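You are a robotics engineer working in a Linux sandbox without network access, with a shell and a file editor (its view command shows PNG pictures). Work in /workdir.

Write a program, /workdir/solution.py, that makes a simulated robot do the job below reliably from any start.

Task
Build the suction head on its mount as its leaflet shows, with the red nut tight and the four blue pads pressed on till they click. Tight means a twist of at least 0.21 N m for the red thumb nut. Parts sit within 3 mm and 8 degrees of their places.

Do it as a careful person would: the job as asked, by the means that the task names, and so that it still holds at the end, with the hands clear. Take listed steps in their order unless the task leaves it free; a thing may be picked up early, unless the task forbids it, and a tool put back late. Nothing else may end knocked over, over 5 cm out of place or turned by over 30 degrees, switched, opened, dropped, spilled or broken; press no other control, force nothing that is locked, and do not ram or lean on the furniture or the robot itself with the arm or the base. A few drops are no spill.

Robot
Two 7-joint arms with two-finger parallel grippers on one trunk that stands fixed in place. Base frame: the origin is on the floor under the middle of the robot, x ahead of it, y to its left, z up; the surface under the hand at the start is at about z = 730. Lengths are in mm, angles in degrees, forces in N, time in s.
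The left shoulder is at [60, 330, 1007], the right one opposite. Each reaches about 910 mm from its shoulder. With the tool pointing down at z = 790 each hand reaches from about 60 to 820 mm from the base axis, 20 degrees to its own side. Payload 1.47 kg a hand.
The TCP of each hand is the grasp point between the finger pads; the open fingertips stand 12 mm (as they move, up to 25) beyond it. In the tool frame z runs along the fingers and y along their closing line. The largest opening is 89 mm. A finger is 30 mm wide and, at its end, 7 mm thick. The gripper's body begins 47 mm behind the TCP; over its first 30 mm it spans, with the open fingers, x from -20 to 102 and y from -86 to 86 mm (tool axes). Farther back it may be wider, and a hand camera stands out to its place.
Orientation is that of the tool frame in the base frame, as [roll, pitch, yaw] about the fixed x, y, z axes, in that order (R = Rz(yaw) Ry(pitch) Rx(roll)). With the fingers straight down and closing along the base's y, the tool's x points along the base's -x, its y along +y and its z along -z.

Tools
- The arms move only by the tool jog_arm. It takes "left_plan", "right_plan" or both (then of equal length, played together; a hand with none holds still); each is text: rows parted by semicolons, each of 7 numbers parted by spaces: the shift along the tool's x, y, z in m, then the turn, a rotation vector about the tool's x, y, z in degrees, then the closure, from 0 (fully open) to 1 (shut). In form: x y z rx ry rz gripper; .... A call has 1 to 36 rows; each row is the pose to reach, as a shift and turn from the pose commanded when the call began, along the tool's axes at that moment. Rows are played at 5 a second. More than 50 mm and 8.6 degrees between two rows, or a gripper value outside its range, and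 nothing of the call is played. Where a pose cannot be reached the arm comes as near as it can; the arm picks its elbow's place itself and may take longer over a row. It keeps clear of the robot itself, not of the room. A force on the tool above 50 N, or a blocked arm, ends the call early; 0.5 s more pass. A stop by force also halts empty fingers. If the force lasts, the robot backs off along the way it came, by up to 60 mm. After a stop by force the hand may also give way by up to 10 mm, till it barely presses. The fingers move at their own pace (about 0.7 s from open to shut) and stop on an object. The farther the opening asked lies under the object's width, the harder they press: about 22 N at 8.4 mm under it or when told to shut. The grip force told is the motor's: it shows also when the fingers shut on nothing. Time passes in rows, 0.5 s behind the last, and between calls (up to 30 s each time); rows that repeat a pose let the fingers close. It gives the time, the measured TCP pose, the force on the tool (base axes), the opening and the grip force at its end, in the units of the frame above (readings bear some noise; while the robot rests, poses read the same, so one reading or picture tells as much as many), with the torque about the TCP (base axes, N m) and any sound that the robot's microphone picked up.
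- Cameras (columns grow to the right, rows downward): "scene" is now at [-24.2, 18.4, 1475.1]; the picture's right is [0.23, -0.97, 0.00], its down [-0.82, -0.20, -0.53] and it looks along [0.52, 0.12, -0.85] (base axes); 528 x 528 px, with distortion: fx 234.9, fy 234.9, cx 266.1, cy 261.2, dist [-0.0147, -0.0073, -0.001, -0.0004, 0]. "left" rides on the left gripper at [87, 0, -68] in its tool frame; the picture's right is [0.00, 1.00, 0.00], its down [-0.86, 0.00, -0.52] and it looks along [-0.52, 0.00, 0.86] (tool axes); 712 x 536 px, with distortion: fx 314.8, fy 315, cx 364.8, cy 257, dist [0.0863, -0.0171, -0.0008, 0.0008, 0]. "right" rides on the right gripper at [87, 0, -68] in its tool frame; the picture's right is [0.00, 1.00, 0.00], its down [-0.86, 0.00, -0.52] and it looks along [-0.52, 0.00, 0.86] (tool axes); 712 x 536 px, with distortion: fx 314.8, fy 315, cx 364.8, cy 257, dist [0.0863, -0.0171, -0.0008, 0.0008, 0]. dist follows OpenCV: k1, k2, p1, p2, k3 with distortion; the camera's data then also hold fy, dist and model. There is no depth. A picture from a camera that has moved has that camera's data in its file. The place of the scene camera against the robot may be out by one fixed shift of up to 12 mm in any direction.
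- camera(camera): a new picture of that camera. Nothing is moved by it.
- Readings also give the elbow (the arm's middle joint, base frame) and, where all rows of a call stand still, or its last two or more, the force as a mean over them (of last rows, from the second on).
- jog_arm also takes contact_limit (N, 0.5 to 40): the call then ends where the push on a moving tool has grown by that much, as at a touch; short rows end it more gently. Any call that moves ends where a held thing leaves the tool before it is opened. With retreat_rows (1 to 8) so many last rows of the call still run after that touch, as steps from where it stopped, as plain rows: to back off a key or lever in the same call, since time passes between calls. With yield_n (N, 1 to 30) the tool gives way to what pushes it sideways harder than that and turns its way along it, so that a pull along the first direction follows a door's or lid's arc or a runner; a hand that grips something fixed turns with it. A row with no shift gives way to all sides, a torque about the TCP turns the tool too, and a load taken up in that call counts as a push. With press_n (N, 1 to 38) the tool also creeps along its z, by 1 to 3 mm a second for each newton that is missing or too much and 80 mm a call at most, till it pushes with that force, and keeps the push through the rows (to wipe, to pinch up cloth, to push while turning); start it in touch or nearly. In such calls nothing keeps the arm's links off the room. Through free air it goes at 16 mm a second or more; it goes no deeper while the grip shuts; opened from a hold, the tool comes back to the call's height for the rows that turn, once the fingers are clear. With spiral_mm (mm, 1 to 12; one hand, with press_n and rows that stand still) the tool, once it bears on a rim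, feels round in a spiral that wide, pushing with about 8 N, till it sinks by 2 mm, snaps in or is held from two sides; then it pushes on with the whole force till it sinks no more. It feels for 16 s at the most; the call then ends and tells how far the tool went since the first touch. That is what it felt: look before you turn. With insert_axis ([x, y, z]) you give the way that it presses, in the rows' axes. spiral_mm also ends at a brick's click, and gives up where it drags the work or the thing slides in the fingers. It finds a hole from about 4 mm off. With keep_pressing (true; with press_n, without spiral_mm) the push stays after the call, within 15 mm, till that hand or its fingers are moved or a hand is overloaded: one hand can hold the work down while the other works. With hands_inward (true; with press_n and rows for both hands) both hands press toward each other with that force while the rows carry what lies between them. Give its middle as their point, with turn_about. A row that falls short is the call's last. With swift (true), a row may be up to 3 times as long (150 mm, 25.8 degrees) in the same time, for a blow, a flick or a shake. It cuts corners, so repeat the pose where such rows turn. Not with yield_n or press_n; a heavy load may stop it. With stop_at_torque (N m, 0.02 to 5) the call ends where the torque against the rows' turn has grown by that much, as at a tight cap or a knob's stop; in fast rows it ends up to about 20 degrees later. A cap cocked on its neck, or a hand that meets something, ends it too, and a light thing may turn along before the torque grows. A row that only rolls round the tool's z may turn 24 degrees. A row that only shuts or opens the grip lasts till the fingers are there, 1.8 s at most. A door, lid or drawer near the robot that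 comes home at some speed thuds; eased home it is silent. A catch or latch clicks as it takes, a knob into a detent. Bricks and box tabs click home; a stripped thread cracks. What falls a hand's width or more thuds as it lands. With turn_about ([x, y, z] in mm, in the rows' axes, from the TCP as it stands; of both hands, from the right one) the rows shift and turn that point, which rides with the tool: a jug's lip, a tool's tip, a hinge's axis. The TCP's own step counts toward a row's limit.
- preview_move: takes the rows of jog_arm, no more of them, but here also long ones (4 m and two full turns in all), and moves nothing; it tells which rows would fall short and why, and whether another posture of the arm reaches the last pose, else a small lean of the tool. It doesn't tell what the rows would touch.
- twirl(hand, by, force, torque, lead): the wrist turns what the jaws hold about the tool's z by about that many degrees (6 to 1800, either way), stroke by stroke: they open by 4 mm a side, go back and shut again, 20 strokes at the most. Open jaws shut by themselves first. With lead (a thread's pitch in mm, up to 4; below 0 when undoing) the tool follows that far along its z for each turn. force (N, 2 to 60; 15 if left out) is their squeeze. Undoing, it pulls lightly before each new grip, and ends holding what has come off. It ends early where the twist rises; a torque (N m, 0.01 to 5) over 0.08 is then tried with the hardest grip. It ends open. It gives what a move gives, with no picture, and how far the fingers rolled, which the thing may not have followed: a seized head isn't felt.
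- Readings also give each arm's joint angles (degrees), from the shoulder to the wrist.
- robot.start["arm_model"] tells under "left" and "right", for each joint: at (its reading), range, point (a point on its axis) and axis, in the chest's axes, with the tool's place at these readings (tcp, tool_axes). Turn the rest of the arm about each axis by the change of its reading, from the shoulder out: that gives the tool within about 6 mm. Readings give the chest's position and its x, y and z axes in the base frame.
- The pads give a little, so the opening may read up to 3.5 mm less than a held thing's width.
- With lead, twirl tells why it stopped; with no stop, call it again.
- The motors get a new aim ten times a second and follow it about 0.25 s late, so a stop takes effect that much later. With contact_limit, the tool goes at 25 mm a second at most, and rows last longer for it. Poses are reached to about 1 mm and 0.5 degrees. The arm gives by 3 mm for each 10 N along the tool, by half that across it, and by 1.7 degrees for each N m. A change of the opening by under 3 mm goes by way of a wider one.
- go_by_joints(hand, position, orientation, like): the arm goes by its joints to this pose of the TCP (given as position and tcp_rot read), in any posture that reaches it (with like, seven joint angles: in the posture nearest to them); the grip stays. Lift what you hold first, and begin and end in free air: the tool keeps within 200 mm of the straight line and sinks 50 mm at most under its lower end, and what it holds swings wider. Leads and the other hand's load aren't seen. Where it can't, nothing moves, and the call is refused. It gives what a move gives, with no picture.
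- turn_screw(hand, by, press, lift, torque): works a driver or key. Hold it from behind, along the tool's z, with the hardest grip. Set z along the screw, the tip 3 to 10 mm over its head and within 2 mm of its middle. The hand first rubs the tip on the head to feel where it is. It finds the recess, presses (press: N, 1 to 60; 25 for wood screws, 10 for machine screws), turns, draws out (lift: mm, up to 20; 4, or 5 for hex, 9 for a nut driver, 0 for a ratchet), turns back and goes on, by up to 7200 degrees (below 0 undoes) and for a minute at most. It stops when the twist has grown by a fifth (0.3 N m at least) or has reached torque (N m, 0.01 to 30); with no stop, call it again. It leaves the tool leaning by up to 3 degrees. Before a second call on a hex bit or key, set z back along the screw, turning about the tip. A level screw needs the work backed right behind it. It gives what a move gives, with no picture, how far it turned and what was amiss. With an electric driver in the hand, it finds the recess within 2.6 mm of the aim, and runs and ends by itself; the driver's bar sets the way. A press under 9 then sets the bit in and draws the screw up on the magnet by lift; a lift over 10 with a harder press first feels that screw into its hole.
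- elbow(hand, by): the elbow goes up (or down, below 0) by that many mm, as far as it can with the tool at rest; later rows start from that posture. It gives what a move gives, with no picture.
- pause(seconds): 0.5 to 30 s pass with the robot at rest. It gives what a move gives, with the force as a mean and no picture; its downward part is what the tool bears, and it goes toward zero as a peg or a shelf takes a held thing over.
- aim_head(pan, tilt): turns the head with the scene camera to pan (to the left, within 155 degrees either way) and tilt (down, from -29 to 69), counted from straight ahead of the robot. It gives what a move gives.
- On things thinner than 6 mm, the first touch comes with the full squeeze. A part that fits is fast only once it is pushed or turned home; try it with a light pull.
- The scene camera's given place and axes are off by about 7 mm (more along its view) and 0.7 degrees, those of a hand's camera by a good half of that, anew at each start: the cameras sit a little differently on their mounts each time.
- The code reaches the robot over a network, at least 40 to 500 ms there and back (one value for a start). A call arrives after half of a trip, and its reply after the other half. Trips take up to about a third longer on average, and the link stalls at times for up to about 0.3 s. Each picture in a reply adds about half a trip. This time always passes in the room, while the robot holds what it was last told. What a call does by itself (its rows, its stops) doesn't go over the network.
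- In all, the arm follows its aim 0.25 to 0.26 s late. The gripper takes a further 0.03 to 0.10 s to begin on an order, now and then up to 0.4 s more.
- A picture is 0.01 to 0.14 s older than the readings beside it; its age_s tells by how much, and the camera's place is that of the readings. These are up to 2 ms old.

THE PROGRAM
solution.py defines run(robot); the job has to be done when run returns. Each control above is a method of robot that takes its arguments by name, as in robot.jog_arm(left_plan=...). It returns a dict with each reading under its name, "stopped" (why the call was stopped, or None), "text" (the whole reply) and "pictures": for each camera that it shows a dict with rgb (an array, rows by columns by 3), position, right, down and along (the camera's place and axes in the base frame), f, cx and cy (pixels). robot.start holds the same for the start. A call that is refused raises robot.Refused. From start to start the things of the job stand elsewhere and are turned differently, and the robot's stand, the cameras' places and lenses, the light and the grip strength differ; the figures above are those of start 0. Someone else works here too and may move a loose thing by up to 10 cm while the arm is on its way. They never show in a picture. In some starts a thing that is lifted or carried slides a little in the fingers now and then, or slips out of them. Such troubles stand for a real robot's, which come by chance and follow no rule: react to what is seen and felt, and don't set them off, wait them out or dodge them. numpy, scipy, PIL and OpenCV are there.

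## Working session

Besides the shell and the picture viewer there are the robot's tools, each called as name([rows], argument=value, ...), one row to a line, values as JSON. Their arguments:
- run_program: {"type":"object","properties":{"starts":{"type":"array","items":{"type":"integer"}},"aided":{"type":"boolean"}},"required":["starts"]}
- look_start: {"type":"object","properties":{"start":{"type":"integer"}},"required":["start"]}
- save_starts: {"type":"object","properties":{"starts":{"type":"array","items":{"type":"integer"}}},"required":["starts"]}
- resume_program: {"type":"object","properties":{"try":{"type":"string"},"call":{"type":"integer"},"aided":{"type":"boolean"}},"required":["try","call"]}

Start 0 reads:
t: 0.0
left_position: [466.3, 461.7, 994.0]
left_tcp_rot: [180.0, 0.0, -180.0]
left_contact_force: [0.3, -0.7, 0.1]
left_wrist_torque: [0.0, 0.01, -0.01]
left_grip_width: 88.9
left_grasp_force: 0.1
left_joint angles: [-41.2, -9.8, 21.8, 122.2, 4.0, 66.9, 158.8]
left_elbow: [69.8, 313.5, 1303.8]
right_position: [462.7, -18.5, 1031.6]
right_tcp_rot: [-179.9, 0.1, 179.9]
right_contact_force: [-0.6, 0.7, 0.3]
right_wrist_torque: [0.0, 0.0, 0.0]
right_grip_width: 88.7
right_grasp_force: 0.0
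right_joint angles: [25.0, 6.0, 13.5, 99.4, -1.6, 74.8, -141.1]
right_elbow: [127.6, -284.0, 1293.7]
chest position: [-0.2, 0.0, 1007.0]
chest axes: [[1.0, 0.0, 0.0], [0.0, 1.0, 0.0], [0.0, 0.0, 1.0]]
head pan, tilt: [13.3, 57.8]
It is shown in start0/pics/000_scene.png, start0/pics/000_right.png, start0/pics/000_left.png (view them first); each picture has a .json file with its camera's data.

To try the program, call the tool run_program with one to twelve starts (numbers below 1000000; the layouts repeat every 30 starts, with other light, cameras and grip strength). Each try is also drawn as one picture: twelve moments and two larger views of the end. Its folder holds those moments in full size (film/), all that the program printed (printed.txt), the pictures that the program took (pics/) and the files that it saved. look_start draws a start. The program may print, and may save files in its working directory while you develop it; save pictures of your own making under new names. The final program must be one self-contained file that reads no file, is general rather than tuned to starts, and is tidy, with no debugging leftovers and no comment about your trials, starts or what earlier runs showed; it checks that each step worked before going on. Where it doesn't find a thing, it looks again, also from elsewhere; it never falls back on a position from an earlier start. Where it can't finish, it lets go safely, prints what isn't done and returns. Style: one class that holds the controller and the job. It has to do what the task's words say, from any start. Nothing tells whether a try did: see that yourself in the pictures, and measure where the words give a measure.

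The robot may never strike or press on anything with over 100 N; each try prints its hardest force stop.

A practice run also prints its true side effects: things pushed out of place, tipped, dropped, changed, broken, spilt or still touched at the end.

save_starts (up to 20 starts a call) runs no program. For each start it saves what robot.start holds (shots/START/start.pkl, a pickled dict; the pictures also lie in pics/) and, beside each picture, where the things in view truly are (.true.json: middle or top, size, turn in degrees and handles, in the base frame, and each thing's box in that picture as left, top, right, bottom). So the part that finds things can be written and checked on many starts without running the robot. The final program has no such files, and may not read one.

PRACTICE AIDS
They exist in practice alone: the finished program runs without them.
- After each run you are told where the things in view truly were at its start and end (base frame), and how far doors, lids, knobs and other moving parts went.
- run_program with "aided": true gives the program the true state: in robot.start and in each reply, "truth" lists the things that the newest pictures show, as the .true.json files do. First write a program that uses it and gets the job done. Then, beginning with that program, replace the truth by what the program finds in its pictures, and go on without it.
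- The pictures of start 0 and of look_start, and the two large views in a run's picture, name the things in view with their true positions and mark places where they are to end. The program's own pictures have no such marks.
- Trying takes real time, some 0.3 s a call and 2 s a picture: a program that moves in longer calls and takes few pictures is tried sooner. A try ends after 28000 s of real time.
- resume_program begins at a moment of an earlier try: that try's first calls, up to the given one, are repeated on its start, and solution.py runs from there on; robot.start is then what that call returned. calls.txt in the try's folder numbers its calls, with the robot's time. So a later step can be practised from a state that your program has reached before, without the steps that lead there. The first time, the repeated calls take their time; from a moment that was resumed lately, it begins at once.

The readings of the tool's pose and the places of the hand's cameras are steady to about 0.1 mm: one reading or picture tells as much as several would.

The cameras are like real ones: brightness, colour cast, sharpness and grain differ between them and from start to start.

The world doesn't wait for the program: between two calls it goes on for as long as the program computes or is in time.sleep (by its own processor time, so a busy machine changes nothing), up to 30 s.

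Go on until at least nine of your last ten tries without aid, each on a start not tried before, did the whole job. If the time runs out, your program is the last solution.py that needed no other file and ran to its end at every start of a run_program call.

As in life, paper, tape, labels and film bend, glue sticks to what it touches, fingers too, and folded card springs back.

```bash
cd /workdir; ls -laR . | head -50; nproc; free -g; python3 -c "import cv2, scipy, numpy; print(cv2.__version__, scipy.__version__, numpy.__version__)"; cat start0/pics/*.json
```

```text
.:
total 16
drwxr-xr-x  4 agent agent 4096 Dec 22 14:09 .
drwxr-xr-x 22 root  root  4096 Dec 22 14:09 ..
drwxr-xr-x  2 agent agent 4096 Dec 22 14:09 pics
drwxr-xr-x  3 agent agent 4096 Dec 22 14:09 start0

./pics:
total 8
drwxr-xr-x 2 agent agent 4096 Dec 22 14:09 .
drwxr-xr-x 4 agent agent 4096 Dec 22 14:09 ..

./start0:
total 12
drwxr-xr-x 3 agent agent 4096 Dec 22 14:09 .
drwxr-xr-x 4 agent agent 4096 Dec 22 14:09 ..
drwxr-xr-x 2 agent agent 4096 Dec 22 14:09 pics

./start0/pics:
total 1348
drwxr-xr-x 2 agent agent   4096 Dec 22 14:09 .
drwxr-xr-x 3 agent agent   4096 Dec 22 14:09 ..
-rw-r--r-- 1 agent agent    271 Jan  1  1970 000_left.json
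-rw-r--r-- 1 agent agent 475451 Jan  1  1970 000_left.png
-rw-r--r-- 1 agent agent    273 Jan  1  1970 000_right.json
-rw-r--r-- 1 agent agent 485481 Jan  1  1970 000_right.png
-rw-r--r-- 1 agent agent    272 Jan  1  1970 000_scene.json
-rw-r--r-- 1 agent agent 389764 Jan  1  1970 000_scene.png
2
               total        used        free      shared  buff/cache   available
Mem:               3           0           3           0           0           3
Swap:              0           0           0
4.12.0 1.16.1 2.3.5
{"position": [379.9, 460.7, 1061.6], "right": [-0.0003, 1.0, 0.0001], "down": [0.8556, 0.0002, 0.5176], "along": [0.5176, 0.0004, -0.8556], "f": 314.8, "cx": 364.8, "cy": 257.0, "fy": 315.0, "dist": [0.0863, -0.0171, -0.0008, 0.0008, 0], "model": "radial", "age_s": 0.11}{"position": [375.6, -18.2, 1098.3], "right": [0.0008, 1.0, -0.0007], "down": [0.8546, -0.0003, 0.5193], "along": [0.5193, -0.001, -0.8546], "f": 314.8, "cx": 364.8, "cy": 257.0, "fy": 315.0, "dist": [0.0863, -0.0171, -0.0008, 0.0008, 0], "model": "radial", "age_s": 0.115}{"position": [-24.2, 18.4, 1475.1], "right": [0.2307, -0.973, 0.0], "down": [-0.8232, -0.1952, -0.5332], "along": [0.5188, 0.123, -0.846], "f": 234.9, "cx": 266.1, "cy": 261.2, "fy": 234.9, "dist": [-0.0147, -0.0073, -0.001, -0.0004, 0], "model": "radial", "age_s": 0.114}
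```

View /workdir/start0/pics/000_scene.png

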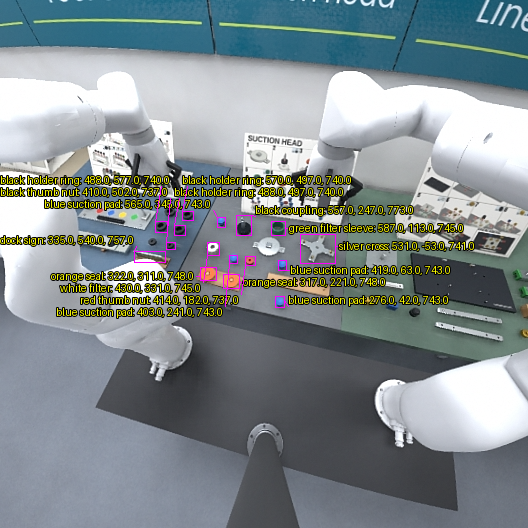

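View /workdir/start0/pics/000_right.png

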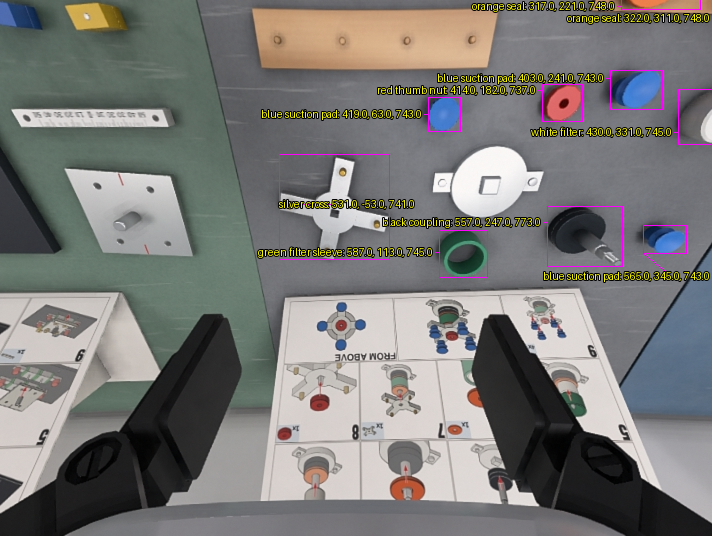

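View /workdir/start0/pics/000_left.png

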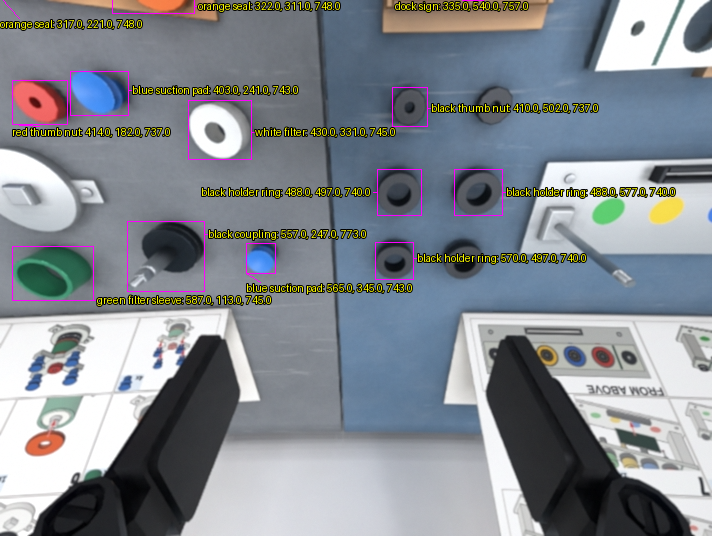

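save_starts(starts=[0,1,2,3,4,5,6,7,8,9,10,11,12,13,14,15,16,17,18,19])

```text
shots/0: start.pkl, pics/000_scene.true.json, pics/000_right.true.json, pics/000_left.true.json
shots/1: start.pkl, pics/000_scene.true.json, pics/000_right.true.json, pics/000_left.true.json
shots/2: start.pkl, pics/000_scene.true.json, pics/000_right.true.json, pics/000_left.true.json
shots/3: start.pkl, pics/000_scene.true.json, pics/000_right.true.json, pics/000_left.true.json
shots/4: start.pkl, pics/000_scene.true.json, pics/000_right.true.json, pics/000_left.true.json
shots/5: start.pkl, pics/000_scene.true.json, pics/000_right.true.json, pics/000_left.true.json
shots/6: start.pkl, pics/000_scene.true.json, pics/000_right.true.json, pics/000_left.true.json
shots/7: start.pkl, pics/000_scene.true.json, pics/000_right.true.json, pics/000_left.true.json
shots/8: start.pkl, pics/000_scene.true.json, pics/000_right.true.json, pics/000_left.true.json
shots/9: start.pkl, pics/000_scene.true.json, pics/000_right.true.json, pics/000_left.true.json
shots/10: start.pkl, pics/000_scene.true.json, pics/000_right.true.json, pics/000_left.true.json
shots/11: start.pkl, pics/000_scene.true.json, pics/000_right.true.json, pics/000_left.true.json
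shots/12: start.pkl, pics/000_scene.true.json, pics/000_right.true.json, pics/000_left.true.json
shots/13: start.pkl, pics/000_scene.true.json, pics/000_right.true.json, pics/000_left.true.json
shots/14: start.pkl, pics/000_scene.true.json, pics/000_right.true.json, pics/000_left.true.json
shots/15: start.pkl, pics/000_scene.true.json, pics/000_right.true.json, pics/000_left.true.json
shots/16: start.pkl, pics/000_scene.true.json, pics/000_right.true.json, pics/000_left.true.json
shots/17: start.pkl, pics/000_scene.true.json, pics/000_right.true.json, pics/000_left.true.json
shots/18: start.pkl, pics/000_scene.true.json, pics/000_right.true.json, pics/000_left.true.json
shots/19: start.pkl, pics/000_scene.true.json, pics/000_right.true.json, pics/000_left.true.json
```

look_start(start=1)

```text
t: 0.0
left_position: [487.1, 300.3, 1014.8]
left_tcp_rot: [-180.0, 0.0, 180.0]
left_contact_force: [-0.2, 0.7, 0.7]
left_wrist_torque: [-0.04, -0.01, -0.02]
left_grip_width: 88.8
left_grasp_force: 0.1
left_joint angles: [76.1, -23.7, -62.3, 118.4, -21.7, 74.2, -157.8]
left_elbow: [80.0, 432.4, 1282.4]
right_position: [445.4, -126.0, 993.9]
right_tcp_rot: [-180.0, 0.0, 180.0]
right_contact_force: [-0.3, 0.1, 0.0]
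right_wrist_torque: [0.01, -0.02, -0.01]
right_grip_width: 88.6
right_grasp_force: 0.1
right_joint angles: [41.8, -7.6, -13.2, 120.5, -1.9, 66.9, -150.6]
right_elbow: [76.9, -331.4, 1304.8]
chest position: [-0.1, -0.1, 1006.9]
chest axes: [[1.0, 0.0, 0.0], [0.0, 1.0, 0.0], [0.0, 0.0, 1.0]]
head pan, tilt: [6.1, 63.3]
pictures: runs/002_start1/pics/000_scene.png, runs/002_start1/pics/000_right.png, runs/002_start1/pics/000_left.png
```

```bash
cd /workdir; ls shots/0 shots/0/pics; python3 -c "
import pickle, json
s=pickle.load(open('shots/0/start.pkl','rb'))
for k,v in s.items():
    if k=='pictures':
        for c,p in v.items(): print(c,{a:(b if a!='rgb' else b.shape) for a,b in p.items()})
    else: print(k,':',v)
"; cat shots/0/pics/000_scene.true.json; echo; cat shots/0/pics/000_right.true.json
```

```text
shots/0:
pics
start.pkl

shots/0/pics:
000_left.json
000_left.png
000_left.true.json
000_right.json
000_right.png
000_right.true.json
000_scene.json
000_scene.png
000_scene.true.json
stopped : None
text : t: 0.0
left_position: [466.3, 461.7, 994.0]
left_tcp_rot: [180.0, 0.0, -180.0]
left_contact_force: [0.3, -0.7, 0.1]
left_wrist_torque: [0.0, 0.01, -0.01]
left_grip_width: 88.9
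left_grasp_force: 0.1
left_joint angles: [-41.2, -9.8, 21.8, 122.2, 4.0, 66.9, 158.8]
left_elbow: [69.8, 313.5, 1303.8]
right_position: [462.7, -18.5, 1031.6]
right_tcp_rot: [-179.9, 0.1, 179.9]
right_contact_force: [-0.6, 0.7, 0.3]
right_wrist_torque: [0.0, 0.0, 0.0]
right_grip_width: 88.7
right_grasp_force: 0.0
right_joint angles: [25.0, 6.0, 13.5, 99.4, -1.6, 74.8, -141.1]
right_elbow: [127.6, -284.0, 1293.7]
chest position: [-0.2, 0.0, 1007.0]
chest axes: [[1.0, 0.0, 0.0], [0.0, 1.0, 0.0], [0.0, 0.0, 1.0]]
head pan, tilt: [13.3, 57.8]
t : 0.0
left_position : [466.3, 461.7, 994.0]
left_tcp_rot : [180.0, 0.0, -180.0]
left_contact_force : [0.3, -0.7, 0.1]
left_wrist_torque : [0.0, 0.01, -0.01]
left_grip_width : 88.9
left_grasp_force : 0.1
left_joint angles : [-41.2, -9.8, 21.8, 122.2, 4.0, 66.9, 158.8]
left_elbow : [69.8, 313.5, 1303.8]
right_position : [462.7, -18.5, 1031.6]
right_tcp_rot : [-179.9, 0.1, 179.9]
right_contact_force : [-0.6, 0.7, 0.3]
right_wrist_torque : [0.0, 0.0, 0.0]
right_grip_width : 88.7
right_grasp_force : 0.0
right_joint angles : [25.0, 6.0, 13.5, 99.4, -1.6, 74.8, -141.1]
right_elbow : [127.6, -284.0, 1293.7]
chest position : [-0.2, 0.0, 1007.0]
chest axes : [[1.0, 0.0, 0.0], [0.0, 1.0, 0.0], [0.0, 0.0, 1.0]]
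head pan, tilt : [13.3, 57.8]
scene {'position': array([ -24.2,   18.4, 1475.1]), 'right': array([ 0.2307, -0.973 ,  0.    ]), 'down': array([-0.8232, -0.1952, -0.5332]), 'along': array([ 0.5188,  0.123 , -0.846 ]), 'f': 234.9, 'cx': 266.1, 'cy': 261.2, 'fy': 234.9, 'dist': array([-0.0147, -0.0073, -0.001 , -0.0004,  0.    ]), 'model': 'radial', 'age_s': 0.114, 'rgb': (528, 528, 3)}
right {'position': array([ 375.6,  -18.2, 1098.3]), 'right': array([ 8.e-04,  1.e+00, -7.e-04]), 'down': array([ 8.546e-01, -3.000e-04,  5.193e-01]), 'along': array([ 0.5193, -0.001 , -0.8546]), 'f': 314.8, 'cx': 364.8, 'cy': 257.0, 'fy': 315.0, 'dist': array([ 0.0863, -0.0171, -0.0008,  0.0008,  0.    ]), 'model': 'radial', 'age_s': 0.115, 'rgb': (536, 712, 3)}
left {'position': array([ 379.9,  460.7, 1061.6]), 'right': array([-3.e-04,  1.e+00,  1.e-04]), 'down': array([8.556e-01, 2.000e-04, 5.176e-01]), 'along': array([ 5.176e-01,  4.000e-04, -8.556e-01]), 'f': 314.8, 'cx': 364.8, 'cy': 257.0, 'fy': 315.0, 'dist': array([ 0.0863, -0.0171, -0.0008,  0.0008,  0.    ]), 'model': 'radial', 'age_s': 0.11, 'rgb': (536, 712, 3)}
arm_model : {'left': {'at': [-41.18, -9.83, 21.84, 122.24, 3.95, 66.94, 158.81], 'range': [[-175.0, 175.0], [-116.0, 118.0], [-175.0, 175.0], [-3.0, 181.0], [-175.0, 175.0], [-95.0, 178.0], [-175.0, 175.0]], 'point': [[60.0, 330.0, 0.0], [60.0, 330.0, 0.0], [22.4, 297.1, 288.7], [71.4, 314.0, 297.0], [395.4, 433.9, 234.0], [395.4, 433.9, 234.0], [466.2, 461.3, 137.0]], 'axis': [[0.0, 0.0, -1.0], [-0.6585, 0.7526, 0.0], [0.1284, 0.1124, -0.9853], [-0.3354, 0.9399, 0.0635], [-0.8579, -0.3326, 0.3917], [-0.3615, 0.9324, 0.0001], [0.0001, 0.0, 1.0]], 'slides': [False, False, False, False, False, False, False], 'tcp': [466.2, 461.4, -12.8], 'tool_axes': [[-1.0, 0.0, 0.0001], [0.0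, 1.0, 0.0], [-0.0001, 0.0, -1.0]]}, 'right': {'at': [24.98, 5.97, 13.55, 99.37, -1.56, 74.78, -141.08], 'range': [[-175.0, 175.0], [-116.0, 118.0], [-175.0, 175.0], [-3.0, 181.0], [-175.0, 175.0], [-95.0, 178.0], [-175.0, 175.0]], 'point': [[60.0, -330.0, 0.0], [60.0, -330.0, 0.0], [87.6, -317.1, 291.4], [128.4, -284.5, 286.1], [403.0, -66.1, 271.3], [403.0, -66.1, 271.3], [462.3, -18.5, 174.3]], 'axis': [[0.0, 0.0, 1.0], [-0.4223, 0.9065, 0.0], [0.0943, 0.0439, 0.9946], [-0.6217, 0.7829, 0.0244], [0.7518, 0.6052, -0.2617], [-0.6275, 0.7786, -0.0019], [0.0019, -0.0009, -1.0]], 'slides': [False, False, False, False, False, False, False], 'tcp': [462.6, -18.6, 24.5], 'tool_axes': [[-1.0, 0.001, -0.0019], [0.001, 1.0, -0.0009], [0.0019, -0.0009, -1.0]]}}
{"time_s": 0.0, "things": [{"name": "black coupling", "centre": [557.0, 247.0, 773.0], "size": [56.0, 56.0, 86.0], "yaw": -83.0, "tilt": 0, "foot_top_z": [730.0, 816.0], "box": [236, 215, 251, 235]}, {"name": "orange seal", "centre": [322.0, 311.0, 748.0], "size": [54.0, 54.0, 5.0], "yaw": -94.0, "tilt": 0, "foot_top_z": [746.0, 751.0], "box": [200, 267, 216, 280]}, {"name": "orange seal", "centre": [317.0, 221.0, 748.0], "size": [54.0, 54.0, 5.0], "yaw": -94.0, "tilt": 0, "foot_top_z": [746.0, 751.0], "box": [223, 274, 239, 288]}, {"name": "white filter", "centre": [430.0, 331.0, 745.0], "size": [44.0, 44.0, 30.0], "yaw": 166.0, "tilt": 0, "foot_top_z": [730.0, 760.0], "box": [207, 242, 219, 255]}, {"name": "green filter sleeve", "centre": [587.0, 113.0, 745.0], "size": [54.0, 54.0, 30.0], "yaw": -97.0, "tilt": 0, "foot_top_z": [730.0, 760.0], "box": [271, 221, 285, 235]}, {"name": "silver cross", "centre": [531.0, -53.0, 741.0], "size": [134.0, 134.0, 22.0], "yaw": 167.0, "tilt": 0, "foot_top_z": [730.0, 752.0], "box": [300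, 234, 335, 263]}, {"name": "red thumb nut", "centre": [414.0, 182.0, 737.0], "size": [32.0, 32.0, 15.0], "yaw": 38.0, "tilt": 0, "foot_top_z": [730.0, 745.0], "box": [245, 256, 255, 265]}, {"name": "blue suction pad", "centre": [565.0, 345.0, 743.0], "size": [30.0, 30.0, 27.0], "yaw": 147.0, "tilt": 0, "foot_top_z": [730.0, 757.0], "box": [217, 217, 225, 227]}, {"name": "blue suction pad", "centre": [419.0, 63.0, 743.0], "size": [30.0, 30.0, 27.0], "yaw": -109.0, "tilt": 0, "foot_top_z": [730.0, 757.0], "box": [278, 260, 286, 270]}, {"name": "blue suction pad", "centre": [403.0, 241.0, 743.0], "size": [30.0, 30.0, 27.0], "yaw": -126.0, "tilt": 0, "foot_top_z": [730.0, 757.0], "box": [229, 255, 237, 263]}, {"name": "blue suction pad", "centre": [276.0, 42.0, 743.0], "size": [30.0, 30.0, 27.0], "yaw": 165.0, "tilt": 0, "foot_top_z": [730.0, 757.0], "box": [275, 296, 284, 307]}, {"name": "black holder ring", "centre": [488.0, 497.0, 740.0], "size": [44.0, 44.0, 21.0], "yaw": 90.0, "tilt": 0, "foot_top_z": [730.0, 751.0], "box": [174, 225, 185, 235]}, {"name": "black thumb nut", "centre": [410.0, 502.0, 737.0], "size": [30.0, 30.0, 15.0], "yaw": 90.0, "tilt": 0, "foot_top_z": [730.0, 745.0], "box": [166, 242, 175, 249]}, {"name": "black holder ring", "centre": [570.0, 497.0, 740.0], "size": [44.0, 44.0, 21.0], "yaw": 90.0, "tilt": 0, "foot_top_z": [730.0, 751.0], "box": [182, 211, 193, 220]}, {"name": "black holder ring", "centre": [488.0, 577.0, 740.0], "size": [44.0, 44.0, 21.0], "yaw": 90.0, "tilt": 0, "foot_top_z": [730.0, 751.0], "box": [155, 221, 167, 232]}, {"name": "dock sign", "centre": [335.0, 540.0, 757.0], "size": [110.0, 4.0, 42.0], "yaw": -90.0, "tilt": 0, "foot_top_z": [736.0, 778.0], "box": [134, 251, 165, 262]}]}
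{"time_s": 0.0, "things": [{"name": "black coupling", "centre": [557.0, 247.0, 773.0], "size": [56.0, 56.0, 86.0], "yaw": -83.0, "tilt": 0, "foot_top_z": [730.0, 816.0], "box": [547, 206, 622, 266]}, {"name": "orange seal", "centre": [322.0, 311.0, 748.0], "size": [54.0, 54.0, 5.0], "yaw": -94.0, "tilt": 0, "foot_top_z": [746.0, 751.0], "box": [733, -39, 756, 13]}, {"name": "orange seal", "centre": [317.0, 221.0, 748.0], "size": [54.0, 54.0, 5.0], "yaw": -94.0, "tilt": 0, "foot_top_z": [746.0, 751.0], "box": [621, -37, 700, 9]}, {"name": "white filter", "centre": [430.0, 331.0, 745.0], "size": [44.0, 44.0, 30.0], "yaw": 166.0, "tilt": 0, "foot_top_z": [730.0, 760.0], "box": [678, 89, 751, 144]}, {"name": "green filter sleeve", "centre": [587.0, 113.0, 745.0], "size": [54.0, 54.0, 30.0], "yaw": -97.0, "tilt": 0, "foot_top_z": [730.0, 760.0], "box": [439, 230, 487, 277]}, {"name": "silver cross", "centre": [531.0, -53.0, 741.0], "size": [134.0, 134.0, 22.0], "yaw": 167.0, "tilt": 0, "foot_top_z": [730.0, 752.0], "box": [279, 154, 389, 259]}, {"name": "red thumb nut", "centre": [414.0, 182.0, 737.0], "size": [32.0, 32.0, 15.0], "yaw": 38.0, "tilt": 0, "foot_top_z": [730.0, 745.0], "box": [542, 84, 582, 121]}, {"name": "blue suction pad", "centre": [565.0, 345.0, 743.0], "size": [30.0, 30.0, 27.0], "yaw": 147.0, "tilt": 0, "foot_top_z": [730.0, 757.0], "box": [643, 225, 686, 253]}, {"name": "blue suction pad", "centre": [419.0, 63.0, 743.0], "size": [30.0, 30.0, 27.0], "yaw": -109.0, "tilt": 0, "foot_top_z": [730.0, 757.0], "box": [428, 97, 460, 131]}, {"name": "blue suction pad", "centre": [403.0, 241.0, 743.0], "size": [30.0, 30.0, 27.0], "yaw": -126.0, "tilt": 0, "foot_top_z": [730.0, 757.0], "box": [610, 70, 662, 109]}, {"name": "blue suction pad", "centre": [276.0, 42.0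, 743.0], "size": [30.0, 30.0, 27.0], "yaw": 165.0, "tilt": 0, "foot_top_z": [730.0, 757.0]}, {"name": "black holder ring", "centre": [488.0, 497.0, 740.0], "size": [44.0, 44.0, 21.0], "yaw": 90.0, "tilt": 0, "foot_top_z": [730.0, 751.0]}, {"name": "black thumb nut", "centre": [410.0, 502.0, 737.0], "size": [30.0, 30.0, 15.0], "yaw": 90.0, "tilt": 0, "foot_top_z": [730.0, 745.0]}, {"name": "black holder ring", "centre": [570.0, 497.0, 740.0], "size": [44.0, 44.0, 21.0], "yaw": 90.0, "tilt": 0, "foot_top_z": [730.0, 751.0]}, {"name": "black holder ring", "centre": [488.0, 577.0, 740.0], "size": [44.0, 44.0, 21.0], "yaw": 90.0, "tilt": 0, "foot_top_z": [730.0, 751.0]}, {"name": "dock sign", "centre": [335.0, 540.0, 757.0], "size": [110.0, 4.0, 42.0], "yaw": -90.0, "tilt": 0, "foot_top_z": [736.0, 778.0]}]}
```

View /workdir/runs/002_start1/pics/000_scene.png

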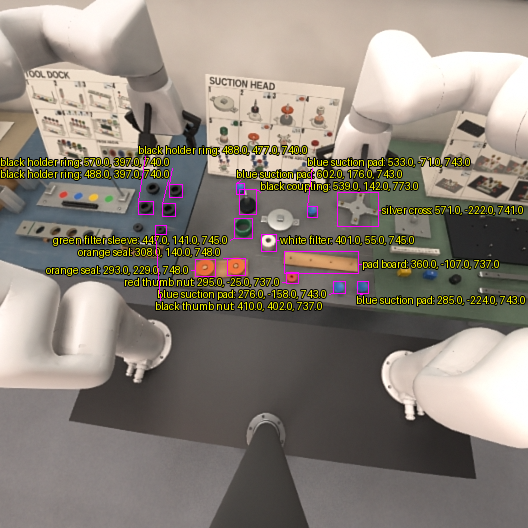

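View /workdir/runs/002_start1/pics/000_left.png

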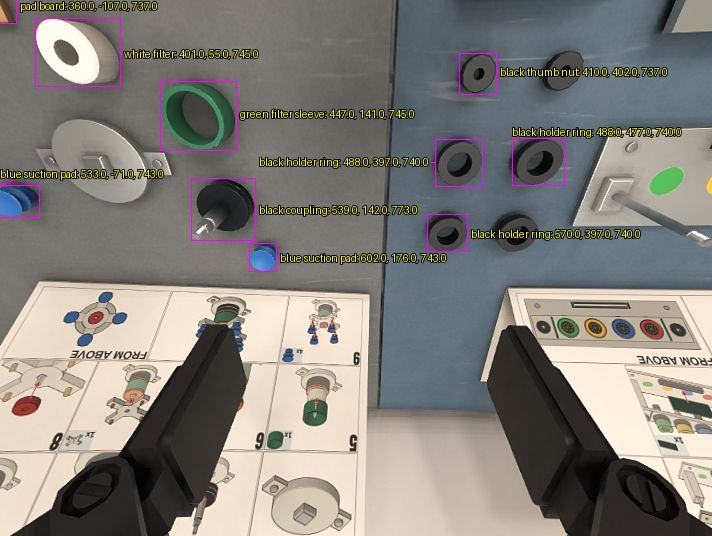

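save_starts(starts=[20,21,22,23,24,25,26,27,28,29])

```text
shots/20: start.pkl, pics/000_scene.true.json, pics/000_right.true.json, pics/000_left.true.json
shots/21: start.pkl, pics/000_scene.true.json, pics/000_right.true.json, pics/000_left.true.json
shots/22: start.pkl, pics/000_scene.true.json, pics/000_right.true.json, pics/000_left.true.json
shots/23: start.pkl, pics/000_scene.true.json, pics/000_right.true.json, pics/000_left.true.json
shots/24: start.pkl, pics/000_scene.true.json, pics/000_right.true.json, pics/000_left.true.json
shots/25: start.pkl, pics/000_scene.true.json, pics/000_right.true.json, pics/000_left.true.json
shots/26: start.pkl, pics/000_scene.true.json, pics/000_right.true.json, pics/000_left.true.json
shots/27: start.pkl, pics/000_scene.true.json, pics/000_right.true.json, pics/000_left.true.json
shots/28: start.pkl, pics/000_scene.true.json, pics/000_right.true.json, pics/000_left.true.json
shots/29: start.pkl, pics/000_scene.true.json, pics/000_right.true.json, pics/000_left.true.json
```

```bash
cd /workdir; cat > /tmp/l.py <<'E'
import pickle, json, glob
import numpy as np
for s in range(30):
    st=pickle.load(open(f'shots/{s}/start.pkl','rb'))
    th={}
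    for c in ['scene','left','right']:
        for t in json.load(open(f'shots/{s}/pics/000_{c}.true.json'))['things']:
            th[(t['name'],tuple(t['centre']))]=t
    print('---',s,'L',st['left_position'],'R',st['right_position'],st['head pan, tilt'], st['chest position'])
    print('   ','; '.join(f"{k[0].split()[-1]} {k[1][0]:.0f},{k[1][1]:.0f},{k[1][2]:.0f} y{t['yaw']:.0f} t{t['tilt']}" for k,t in sorted(th.items()) if 'holder' not in k[0] and 'black thumb' not in k[0]))
E
python3 /tmp/l.py
```

```text
--- 0 L [466.3, 461.7, 994.0] R [462.7, -18.5, 1031.6] [13.3, 57.8] [-0.2, 0.0, 1007.0]
    coupling 557,247,773 y-83 t0; pad 276,42,743 y165 t0; pad 403,241,743 y-126 t0; pad 419,63,743 y-109 t0; pad 565,345,743 y147 t0; sign 335,540,757 y-90 t0; sleeve 587,113,745 y-97 t0; seal 317,221,748 y-94 t0; seal 322,311,748 y-94 t0; nut 414,182,737 y38 t0; cross 531,-53,741 y167 t0; filter 430,331,745 y166 t0
--- 1 L [487.1, 300.3, 1014.8] R [445.4, -126.0, 993.9] [6.1, 63.3] [-0.1, -0.1, 1006.9]
    coupling 539,142,773 y-173 t0; pad 276,-158,743 y-124 t0; pad 285,-224,743 y-158 t0; pad 533,-71,743 y84 t0; pad 602,176,743 y-86 t0; sleeve 447,141,745 y150 t0; seal 293,229,748 y-80 t0; seal 308,140,748 y-80 t0; board 360,-107,737 y-90 t0; nut 295,-25,737 y67 t0; cross 571,-222,741 y-101 t0; filter 401,55,745 y-90 t0
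--- 2 L [501.4, 399.1, 986.4] R [462.8, -3.8, 1002.6] [6.0, 60.0] [0.0, -0.0, 1007.2]
    coupling 487,228,773 y-19 t0; pad 291,-36,743 y63 t0; pad 404,111,743 y55 t0; pad 592,86,743 y-30 t0; pad 612,144,743 y34 t0; sleeve 478,322,745 y107 t0; seal 371,315,748 y-87 t0; seal 375,225,748 y-87 t0; nut 565,2,737 y-5 t0; cross 497,-124,741 y20 t0; filter 564,309,745 y-90 t0
--- 3 L [501.5, 388.9, 1054.7] R [462.6, -6.3, 1024.9] [6.1, 58.9] [0.1, -0.1, 1006.9]
    coupling 520,250,773 y73 t0; pad 283,119,743 y143 t0; pad 285,-137,743 y159 t0; pad 346,338,743 y50 t0; pad 591,129,743 y153 t0; sleeve 458,357,745 y-34 t0; seal 371,211,748 y-85 t0; seal 379,121,748 y-85 t0; board 360,-57,737 y-90 t0; nut 454,-17,737 y20 t0; cross 493,-138,741 y-86 t0; filter 569,61,745 y93 t0
--- 4 L [379.2, 348.3, 1075.1] R [455.8, -80.4, 990.5] [4.1, 54.0] [-0.0, 0.1, 1007.0]
    coupling 656,235,773 y-95 t0; pad 356,-55,743 y-80 t0; pad 395,2,743 y-21 t0; pad 637,-173,743 y-5 t0; pad 673,133,743 y-120 t0; sign 435,490,757 y-90 t0; sleeve 406,114,745 y56 t0; seal 412,217,748 y-94 t0; seal 418,307,748 y-94 t0; board 460,-57,737 y-90 t0; nut 539,189,737 y30 t0; board 415,262,741 y-94 t0; cross 568,-70,741 y-92 t0; filter 695,60,745 y78 t0; bar 530,-342,737 y-88 t0; sensor 450,-300,743 y-84 t0
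--- 5 L [438.1, 149.9, 1015.5] R [433.4, -162.6, 1034.0] [10.3, 54.5] [-0.2, -0.1, 1007.0]
    coupling 719,39,773 y91 t0; sensor 500,-374,743 y-96 t0; pad 443,-123,743 y-79 t0; pad 610,188,743 y-28 t0; pad 659,-194,743 y47 t0; pad 667,226,743 y96 t0; sleeve 760,155,745 y-92 t0; seal 450,302,748 y-76 t0; seal 472,215,748 y-76 t0; board 510,-57,737 y-90 t0; nut 567,-89,737 y-80 t0; board 461,259,741 y-76 t0; cross 694,-90,741 y-1 t0; filter 609,297,745 y-15 t0; bar 580,-342,737 y-88 t0; sensor 500,-300,743 y-84 t0
--- 6 L [386.3, 255.0, 1077.8] R [430.2, -170.4, 1018.6] [-5.6, 57.9] [0.1, 0.1, 1006.9]
    coupling 359,13,773 y-151 t0; pad 389,123,743 y5 t0; pad 394,-245,743 y-63 t0; pad 521,-30,743 y21 t0; pad 536,-234,743 y-88 t0; sign 435,390,757 y-90 t0; sleeve 584,160,745 y-52 t0; seal 454,111,748 y-91 t0; seal 456,201,748 y-91 t0; board 460,-157,737 y-90 t0; nut 702,-22,737 y-162 t0; board 455,156,741 y-91 t0; foot 435,390,739 y-90 t0; cross 650,-260,741 y-2 t0; filter 676,65,745 y8 t0; sensor 450,-400,743 y-84 t0
--- 7 L [471.3, 433.8, 1026.0] R [461.8, -30.9, 999.4] [11.0, 54.9] [-0.0, -0.0, 1007.3]
    coupling 603,208,773 y-112 t0; pad 285,4,743 y-148 t0; pad 295,133,743 y29 t0; pad 432,-56,743 y-9 t0; pad 568,4,743 y125 t0; sleeve 521,376,745 y103 t0; seal 371,223,748 y-107 t0; seal 397,309,748 y-107 t0; board 360,-57,737 y-90 t0; nut 437,62,737 y-82 t0; cross 544,-146,741 y0 t0; filter 541,288,745 y-20 t0
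--- 8 L [441.4, 139.1, 1064.4] R [472.3, -267.5, 1019.0] [-13.5, 59.0] [0.1, -0.1, 1007.1]
    coupling 503,61,773 y153 t0; pad 287,-187,743 y104 t0; pad 295,-259,743 y125 t0; pad 377,-376,743 y-30 t0; pad 499,-336,743 y-134 t0; sleeve 273,-14,745 y2 t0; seal 340,78,748 y-115 t0; seal 379,159,748 y-115 t0; board 360,-207,737 y-90 t0; nut 608,12,737 y-173 t0; board 360,119,741 y-115 t0; cross 536,-208,741 y-106 t0; filter 561,-79,745 y1 t0; bar 430,-492,737 y-88 t0; sensor 350,-450,743 y-84 t0
--- 9 L [448.9, 286.1, 1070.4] R [380.5, -92.7, 1065.1] [-4.1, 48.9] [0.0, -0.0, 1007.0]
    coupling 559,137,773 y-81 t0; pad 377,118,743 y110 t0; pad 394,-56,743 y45 t0; pad 454,-167,751 y31 t0; pad 498,-20,743 y-103 t0; sign 435,440,757 y-90 t0; sleeve 470,57,745 y20 t0; seal 472,152,748 y-94 t0; seal 479,241,748 y-94 t0; board 439,-103,737 y-88 t0; nut 357,196,737 y-143 t0; board 475,197,741 y-94 t0; foot 435,440,739 y-90 t0; cross 610,-161,741 y-103 t0; filter 588,258,745 y-142 t0
--- 10 L [422.2, 189.9, 1067.8] R [448.9, -113.1, 1049.4] [1.4, 55.7] [-0.0, 0.1, 1006.9]
    coupling 608,97,773 y-77 t0; pad 306,-24,743 y63 t0; pad 362,-176,743 y52 t0; pad 456,-15,743 y-63 t0; pad 633,3,743 y-39 t0; sign 385,390,757 y-90 t0; sleeve 500,177,745 y17 t0; seal 378,216,748 y-84 t0; seal 387,126,748 y-84 t0; board 410,-157,737 y-90 t0; nut 590,223,737 y-164 t0; board 383,171,741 y-84 t0; cross 553,-187,741 y-21 t0; filter 706,241,745 y-75 t0
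--- 11 L [405.6, 222.5, 1044.4] R [446.5, -121.4, 982.5] [3.0, 58.0] [0.1, 0.1, 1006.8]
    coupling 440,161,773 y137 t0; pad 288,-152,743 y-101 t0; pad 370,27,751 y9 t0; pad 517,134,743 y138 t0; pad 554,-70,743 y-108 t0; sleeve 591,62,745 y-37 t0; seal 283,126,748 y-91 t0; seal 285,216,748 y-91 t0; board 357,-74,737 y-95 t0; nut 361,134,737 y-96 t0; board 284,171,741 y-91 t0; cross 522,-193,741 y-1 t0; filter 433,44,745 y2 t0; sensor 350,-350,743 y-84 t0
--- 12 L [419.5, 195.6, 1030.5] R [491.4, -280.3, 982.0] [-11.4, 57.7] [0.1, 0.1, 1007.0]
    coupling 554,140,773 y92 t0; pad 302,-281,743 y93 t0; pad 441,-175,743 y-94 t0; pad 510,-158,743 y-111 t0; pad 587,-139,743 y-25 t0; sleeve 364,25,745 y-80 t0; seal 383,204,748 y-87 t0; seal 387,114,748 y-87 t0; board 360,-157,737 y-90 t0; nut 543,9,737 y44 t0; board 385,159,741 y-87 t0; cross 574,-297,741 y83 t0; table 540,-447,748 y-93 t0; filter 468,168,745 y58 t0; bar 430,-442,737 y-88 t0; sensor 350,-400,743 y-84 t0
--- 13 L [395.5, 240.3, 1053.4] R [466.7, -149.8, 993.6] [4.2, 49.4] [-0.1, -0.0, 1007.0]
    coupling 680,128,773 y163 t0; pad 493,46,743 y155 t0; pad 633,-97,743 y94 t0; pad 688,-21,743 y58 t0; pad 726,-105,743 y-159 t0; sign 435,440,757 y-90 t0; sleeve 678,240,745 y-171 t0; seal 477,141,748 y-114 t0; seal 514,223,748 y-114 t0; board 460,-107,737 y-90 t0; nut 604,181,737 y138 t0; board 495,182,741 y-114 t0; cross 575,-224,741 y5 t0; filter 528,-21,745 y-101 t0; bar 530,-392,737 y-88 t0; sensor 450,-350,743 y-84 t0
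--- 14 L [414.7, 417.8, 1057.2] R [461.2, -38.6, 995.4] [11.9, 53.1] [-0.0, 0.0, 1007.0]
    coupling 674,224,773 y-73 t0; pad 378,-4,743 y88 t0; pad 380,277,743 y167 t0; pad 410,-75,743 y-139 t0; pad 575,257,743 y26 t0; sign 435,540,757 y-90 t0; sleeve 429,162,745 y173 t0; seal 470,280,748 y-91 t0; seal 471,370,748 y-91 t0; board 460,-7,737 y-90 t0; nut 373,75,737 y116 t0; board 470,325,741 y-91 t0; cross 596,-48,741 y147 t0; filter 709,340,745 y-91 t0; sensor 450,-250,743 y-84 t0
--- 15 L [448.1, 114.7, 986.5] R [425.2, -183.0, 1020.1] [-18.9, 51.8] [0.1, 0.1, 1007.1]
    coupling 690,-137,773 y-93 t0; pad 365,58,743 y5 t0; pad 395,-239,743 y143 t0; pad 512,-226,743 y-50 t0; pad 551,98,743 y19 t0; sign 435,340,757 y-90 t0; sleeve 387,-47,745 y-89 t0; seal 459,124,748 y-85 t0; seal 467,34,748 y-85 t0; board 460,-207,737 y-90 t0; nut 678,108,737 y-121 t0; board 463,79,741 y-85 t0; cross 636,-304,741 y171 t0; filter 664,-49,745 y-81 t0
--- 16 L [488.3, 391.8, 1036.1] R [454.9, -86.3, 1001.8] [10.3, 52.1] [0.1, -0.1, 1006.9]
    coupling 589,187,773 y109 t0; pad 435,-13,743 y124 t0; pad 514,-207,743 y-51 t0; pad 517,119,743 y137 t0; pad 662,-189,743 y120 t0; sign 485,490,757 y-90 t0; sleeve 421,303,745 y69 t0; seal 500,198,748 y-90 t0; seal 500,288,748 y-90 t0; board 510,-57,737 y-90 t0; nut 713,270,737 y66 t0; foot 485,490,739 y-90 t0; cross 663,-40,741 y158 t0; filter 447,119,745 y-18 t0
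--- 17 L [438.0, 149.4, 1005.4] R [476.8, -248.2, 985.7] [-2.3, 57.6] [-0.1, -0.1, 1007.0]
    coupling 622,126,773 y-147 t0; pad 291,-143,743 y52 t0; pad 301,20,743 y-172 t0; pad 303,-307,743 y42 t0; pad 399,17,743 y-144 t0; sleeve 600,-43,745 y-174 t0; seal 300,100,748 y-93 t0; seal 304,190,748 y-93 t0; board 360,-157,737 y-90 t0; nut 526,199,737 y38 t0; board 302,145,741 y-93 t0; cross 543,-159,741 y-87 t0; table 540,-447,748 y-93 t0; filter 486,92,745 y-77 t0; bar 430,-442,737 y-88 t0; sensor 350,-400,743 y-84 t0
--- 18 L [446.1, 123.2, 1050.4] R [423.3, -247.9, 1069.1] [-4.3, 57.2] [0.0, 0.1, 1006.9]
    coupling 583,91,773 y-111 t0; pad 288,-134,743 y-54 t0; pad 327,-63,743 y145 t0; pad 435,-160,743 y-61 t0; pad 582,-206,743 y120 t0; sleeve 426,72,745 y81 t0; seal 325,33,748 y-90 t0; seal 326,123,748 y-90 t0; board 360,-207,737 y-90 t0; nut 429,4,737 y-104 t0; board 325,78,741 y-90 t0; cross 485,-335,741 y-177 t0; filter 339,224,745 y-180 t0
--- 19 L [432.0, 165.8, 1063.0] R [430.6, -169.6, 1025.7] [-14.1, 56.2] [0.1, 0.1, 1007.1]
    coupling 533,36,773 y-66 t0; pad 346,-196,743 y45 t180; pad 363,-88,743 y-97 t0; pad 485,-68,743 y-107 t0; pad 630,-61,743 y28 t0; sign 385,340,757 y-90 t0; sleeve 511,142,745 y175 t0; seal 386,149,748 y-82 t0; seal 399,60,748 y-82 t0; board 418,-266,737 y-90 t0; nut 292,122,737 y-55 t0; board 392,104,741 y-82 t0; cross 561,-257,741 y51 t0; filter 656,114,745 y-69 t0
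--- 20 L [398.2, 354.5, 1057.3] R [462.6, -14.5, 981.7] [-5.0, 59.9] [0.1, 0.1, 1006.9]
    coupling 330,52,773 y-173 t0; pad 282,-288,743 y45 t0; pad 282,-23,743 y-98 t0; pad 480,131,743 y-134 t0; pad 562,5,743 y51 t0; sign 335,440,757 y-90 t0; sleeve 462,269,745 y-76 t0; seal 356,231,748 y-81 t0; seal 370,142,748 y-81 t0; board 360,-107,737 y-90 t0; nut 266,235,737 y-127 t0; cross 491,-232,741 y90 t0; leaflet 727,-56,863 y-84 t0; filter 564,159,745 y-133 t0
--- 21 L [427.1, 178.3, 1006.7] R [435.5, -156.8, 1002.6] [-4.4, 46.2] [-0.1, 0.1, 1006.9]
    coupling 650,75,773 y-101 t0; pad 331,45,743 y-92 t0; pad 334,-229,743 y-62 t0; pad 349,-119,743 y15 t0; pad 630,-68,743 y-163 t0; sign 385,390,757 y-90 t0; sleeve 507,62,745 y-153 t0; seal 373,205,748 y-89 t0; seal 374,115,748 y-89 t0; board 410,-157,737 y-90 t0; nut 488,-73,737 y-141 t0; board 373,160,741 y-89 t0; cross 567,-233,741 y-78 t0; filter 569,238,745 y-172 t0
--- 22 L [422.4, 189.0, 1043.4] R [441.4, -140.2, 995.0] [4.4, 62.5] [-0.1, -0.0, 1007.1]
    coupling 572,70,773 y68 t0; pad 273,102,743 y-104 t0; pad 434,-85,743 y148 t0; pad 576,-10,743 y96 t0; pad 629,-92,743 y-72 t0; sleeve 418,59,745 y62 t0; seal 447,256,748 y-84 t0; seal 456,166,748 y-84 t0; board 360,-107,737 y-90 t0; nut 341,51,737 y5 t0; board 451,211,741 y-84 t0; cross 529,-235,741 y-87 t0; filter 291,243,745 y61 t0; bar 430,-392,737 y-88 t0; sensor 350,-350,743 y-84 t0
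--- 23 L [448.7, 195.5, 984.8] R [383.7, -78.8, 1069.1] [2.1, 54.6] [-0.0, 0.1, 1006.9]
    coupling 630,69,773 y-133 t0; pad 337,-150,743 y-174 t0; pad 452,-36,743 y-150 t0; pad 532,86,743 y121 t0; pad 607,-47,743 y-140 t0; sign 385,390,757 y-90 t0; sleeve 564,244,745 y12 t0; seal 443,129,748 y-90 t0; seal 444,39,748 y-90 t0; nut 338,143,737 y107 t0; board 444,84,741 y-90 t0; foot 385,390,739 y-90 t0; cross 578,-202,741 y-37 t0; filter 706,217,745 y165 t0
--- 24 L [381.3, 262.2, 1080.4] R [390.2, -38.2, 1056.7] [5.3, 56.9] [0.0, -0.0, 1006.8]
    coupling 604,141,773 y102 t0; pad 285,-85,743 y-65 t0; pad 397,55,743 y167 t0; pad 433,150,743 y20 t0; pad 491,155,743 y-71 t0; sign 335,490,757 y-90 t0; sleeve 601,42,745 y136 t0; seal 303,270,748 y-78 t0; seal 322,182,748 y-78 t0; board 360,-57,737 y-90 t0; nut 494,347,737 y-81 t0; board 312,226,741 y-78 t0; cross 497,-152,741 y73 t0; filter 518,277,745 y-104 t0
--- 25 L [434.8, 158.5, 990.5] R [560.2, -327.8, 981.2] [-4.7, 57.2] [-0.1, -0.0, 1006.9]
    coupling 666,182,773 y40 t0; pad 383,134,743 y90 t0; pad 389,-259,743 y10 t0; pad 392,-183,743 y109 t0; pad 434,-52,743 y67 t0; sign 435,340,757 y-90 t0; sleeve 687,-52,745 y-66 t0; seal 471,68,748 y-127 t0; seal 525,140,748 y-127 t0; board 460,-207,737 y-90 t0; nut 529,-108,737 y-147 t0; board 498,104,741 y-127 t0; cross 582,-303,741 y78 t0; filter 502,-39,745 y119 t0; bar 530,-492,737 y-88 t0; sensor 450,-450,743 y-84 t0
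--- 26 L [448.4, 199.4, 981.1] R [416.2, -260.9, 1079.1] [-8.1, 48.0] [-0.0, 0.0, 1007.0]
    coupling 609,39,773 y61 t0; pad 296,-89,743 y-60 t0; pad 328,-274,743 y-158 t0; pad 376,-210,751 y-98 t0; pad 588,-101,743 y74 t0; sign 385,390,757 y-90 t0; sleeve 417,-21,745 y149 t0; seal 395,201,748 y-89 t0; seal 396,111,748 y-89 t0; nut 579,171,737 y-79 t0; board 396,156,741 y-89 t0; foot 385,390,739 y-90 t0; cross 591,-226,741 y-171 t0; filter 322,26,745 y-119 t0
--- 27 L [424.1, 185.5, 1014.2] R [450.0, -108.8, 1011.7] [1.9, 57.1] [-0.1, -0.2, 1007.0]
    coupling 658,129,773 y-4 t0; pad 377,-66,743 y151 t0; pad 510,-258,743 y167 t0; pad 533,-82,743 y-137 t0; pad 536,-180,743 y-151 t0; sign 435,440,757 y-90 t0; sleeve 672,45,745 y-173 t0; seal 459,125,748 y-91 t0; seal 461,215,748 y-91 t0; board 460,-107,737 y-90 t0; nut 607,248,737 y127 t0; board 460,170,741 y-91 t0; cross 651,-212,741 y88 t0; filter 575,158,745 y166 t0; sensor 450,-350,743 y-84 t0
--- 28 L [456.9, 73.8, 993.9] R [409.0, -216.6, 1032.3] [-8.7, 57.8] [-0.1, -0.1, 1007.0]
    coupling 268,-43,773 y-20 t0; pad 279,-145,743 y-50 t0; pad 289,-206,743 y-143 t0; pad 307,-272,743 y133 t0; pad 383,-273,751 y-104 t0; sleeve 545,43,745 y-18 t0; seal 317,68,748 y-96 t0; seal 326,158,748 y-96 t0; board 378,-200,737 y-95 t0; nut 411,-49,737 y170 t0; board 321,113,741 y-96 t0; cross 520,-300,741 y-112 t0; filter 552,-157,745 y48 t0
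--- 29 L [459.4, 434.7, 985.1] R [462.8, 12.0, 1051.2] [10.5, 54.7] [0.0, 0.1, 1007.0]
    coupling 597,309,773 y61 t0; pad 338,19,743 y-140 t0; pad 454,160,743 y135 t0; pad 573,198,743 y-73 t0; pad 641,160,743 y7 t0; sign 385,540,757 y-90 t0; sleeve 487,295,745 y94 t0; seal 349,276,748 y-112 t0; seal 382,360,748 y-112 t0; nut 341,107,737 y-26 t0; foot 385,540,739 y-90 t0; cross 528,-68,741 y8 t0; filter 509,365,745 y81 t0
```

```bash
cd /workdir; cat > /tmp/m.py <<'E'
import pickle, json, glob, cv2
import numpy as np
ims=[]
for s in [9,11,19,26,28,20]:
    st=pickle.load(open(f'shots/{s}/start.pkl','rb'))
    im=st['pictures']['right']['rgb']
    ims.append(im)
a=np.vstack([np.hstack(ims[i:i+2]) for i in (0,2,4)])
cv2.imwrite('/tmp/a.png',a[:,:,::-1])
ims=[]
for s in [9,11,19,26,28,20]:
    st=pickle.load(open(f'shots/{s}/start.pkl','rb'))
    im=st['pictures']['scene']['rgb'][40:360,100:420]
    ims.append(cv2.resize(im,None,fx=2,fy=2,interpolation=cv2.INTER_CUBIC))
a=np.vstack([np.hstack(ims[i:i+3]) for i in (0,3)])
cv2.imwrite('/tmp/b.png',a[:,:,::-1])
E
python3 /tmp/m.py; grep -h -o '{"name": "[a-z ]*leaflet[^}]*}' shots/*/pics/*.true.json | head;  grep -h -o '{"name": "[a-z ]*board[^}]*}' shots/{4,9,19}/pics/*.true.json | head; cat shots/*/pics/*.true.json | grep -o '"name": "[a-z ]*"' | sort | uniq -c
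```

```text
{"name": "suction head leaflet", "centre": [727.0, -56.0, 863.0], "size": [420.0, 193.0, 265.0], "yaw": -84.0, "tilt": 0, "foot_top_z": [730.0, 995.0], "box": [-23, 292, 261, 546]}
{"name": "suction head leaflet", "centre": [727.0, -56.0, 863.0], "size": [420.0, 193.0, 265.0], "yaw": -84.0, "tilt": 0, "foot_top_z": [730.0, 995.0], "box": [123, 292, 565, 545]}
{"name": "suction head leaflet", "centre": [727.0, -56.0, 863.0], "size": [420.0, 193.0, 265.0], "yaw": -84.0, "tilt": 0, "foot_top_z": [730.0, 995.0], "box": [194, 124, 317, 217]}
{"name": "pad board", "centre": [460.0, -57.0, 737.0], "size": [220.0, 44.0, 15.0], "yaw": -90.0, "tilt": 0, "foot_top_z": [730.0, 745.0], "box": [-17, 188, 148, 225]}
{"name": "seal board", "centre": [415.0, 262.0, 741.0], "size": [160.0, 56.0, 22.0], "yaw": -94.0, "tilt": 0, "foot_top_z": [730.0, 752.0], "box": [229, 147, 362, 201]}
{"name": "pad board", "centre": [460.0, -57.0, 737.0], "size": [220.0, 44.0, 15.0], "yaw": -90.0, "tilt": 0, "foot_top_z": [730.0, 745.0], "box": [273, 143, 503, 192]}
{"name": "seal board", "centre": [415.0, 262.0, 741.0], "size": [160.0, 56.0, 22.0], "yaw": -94.0, "tilt": 0, "foot_top_z": [730.0, 752.0], "box": [640, 64, 752, 146]}
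{"name": "pad board", "centre": [460.0, -57.0, 737.0], "size": [220.0, 44.0, 15.0], "yaw": -90.0, "tilt": 0, "foot_top_z": [730.0, 745.0], "box": [259, 267, 320, 280]}
{"name": "seal board", "centre": [415.0, 262.0, 741.0], "size": [160.0, 56.0, 22.0], "yaw": -94.0, "tilt": 0, "foot_top_z": [730.0, 752.0], "box": [175, 270, 224, 290]}
{"name": "pad board", "centre": [439.0, -103.0, 737.0], "size": [220.0, 44.0, 15.0], "yaw": -88.0, "tilt": 0, "foot_top_z": [730.0, 745.0], "box": [-19, 100, 131, 154]}
{"name": "seal board", "centre": [475.0, 197.0, 741.0], "size": [160.0, 56.0, 22.0], "yaw": -94.0, "tilt": 0, "foot_top_z": [730.0, 752.0], "box": [223, 134, 360, 192]}
{"name": "pad board", "centre": [439.0, -103.0, 737.0], "size": [220.0, 44.0, 15.0], "yaw": -88.0, "tilt": 0, "foot_top_z": [730.0, 745.0], "box": [270, 175, 440, 213]}
{"name": "seal board", "centre": [475.0, 197.0, 741.0], "size": [160.0, 56.0, 22.0], "yaw": -94.0, "tilt": 0, "foot_top_z": [730.0, 752.0], "box": [509, 192, 649, 242]}
     90 "name": "black coupling"
     99 "name": "black holder ring"
     66 "name": "black thumb nut"
      3 "name": "blue limit sensor"
    360 "name": "blue suction pad"
     54 "name": "dock sign"
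     90 "name": "green filter sleeve"
    180 "name": "orange seal"
     75 "name": "pad board"
     90 "name": "red thumb nut"
     66 "name": "seal board"
     18 "name": "sign foot"
     90 "name": "silver cross"
      6 "name": "slide table"
      3 "name": "suction head leaflet"
     90 "name": "white filter"
     24 "name": "white scale bar"
     36 "name": "yellow limit sensor"
```

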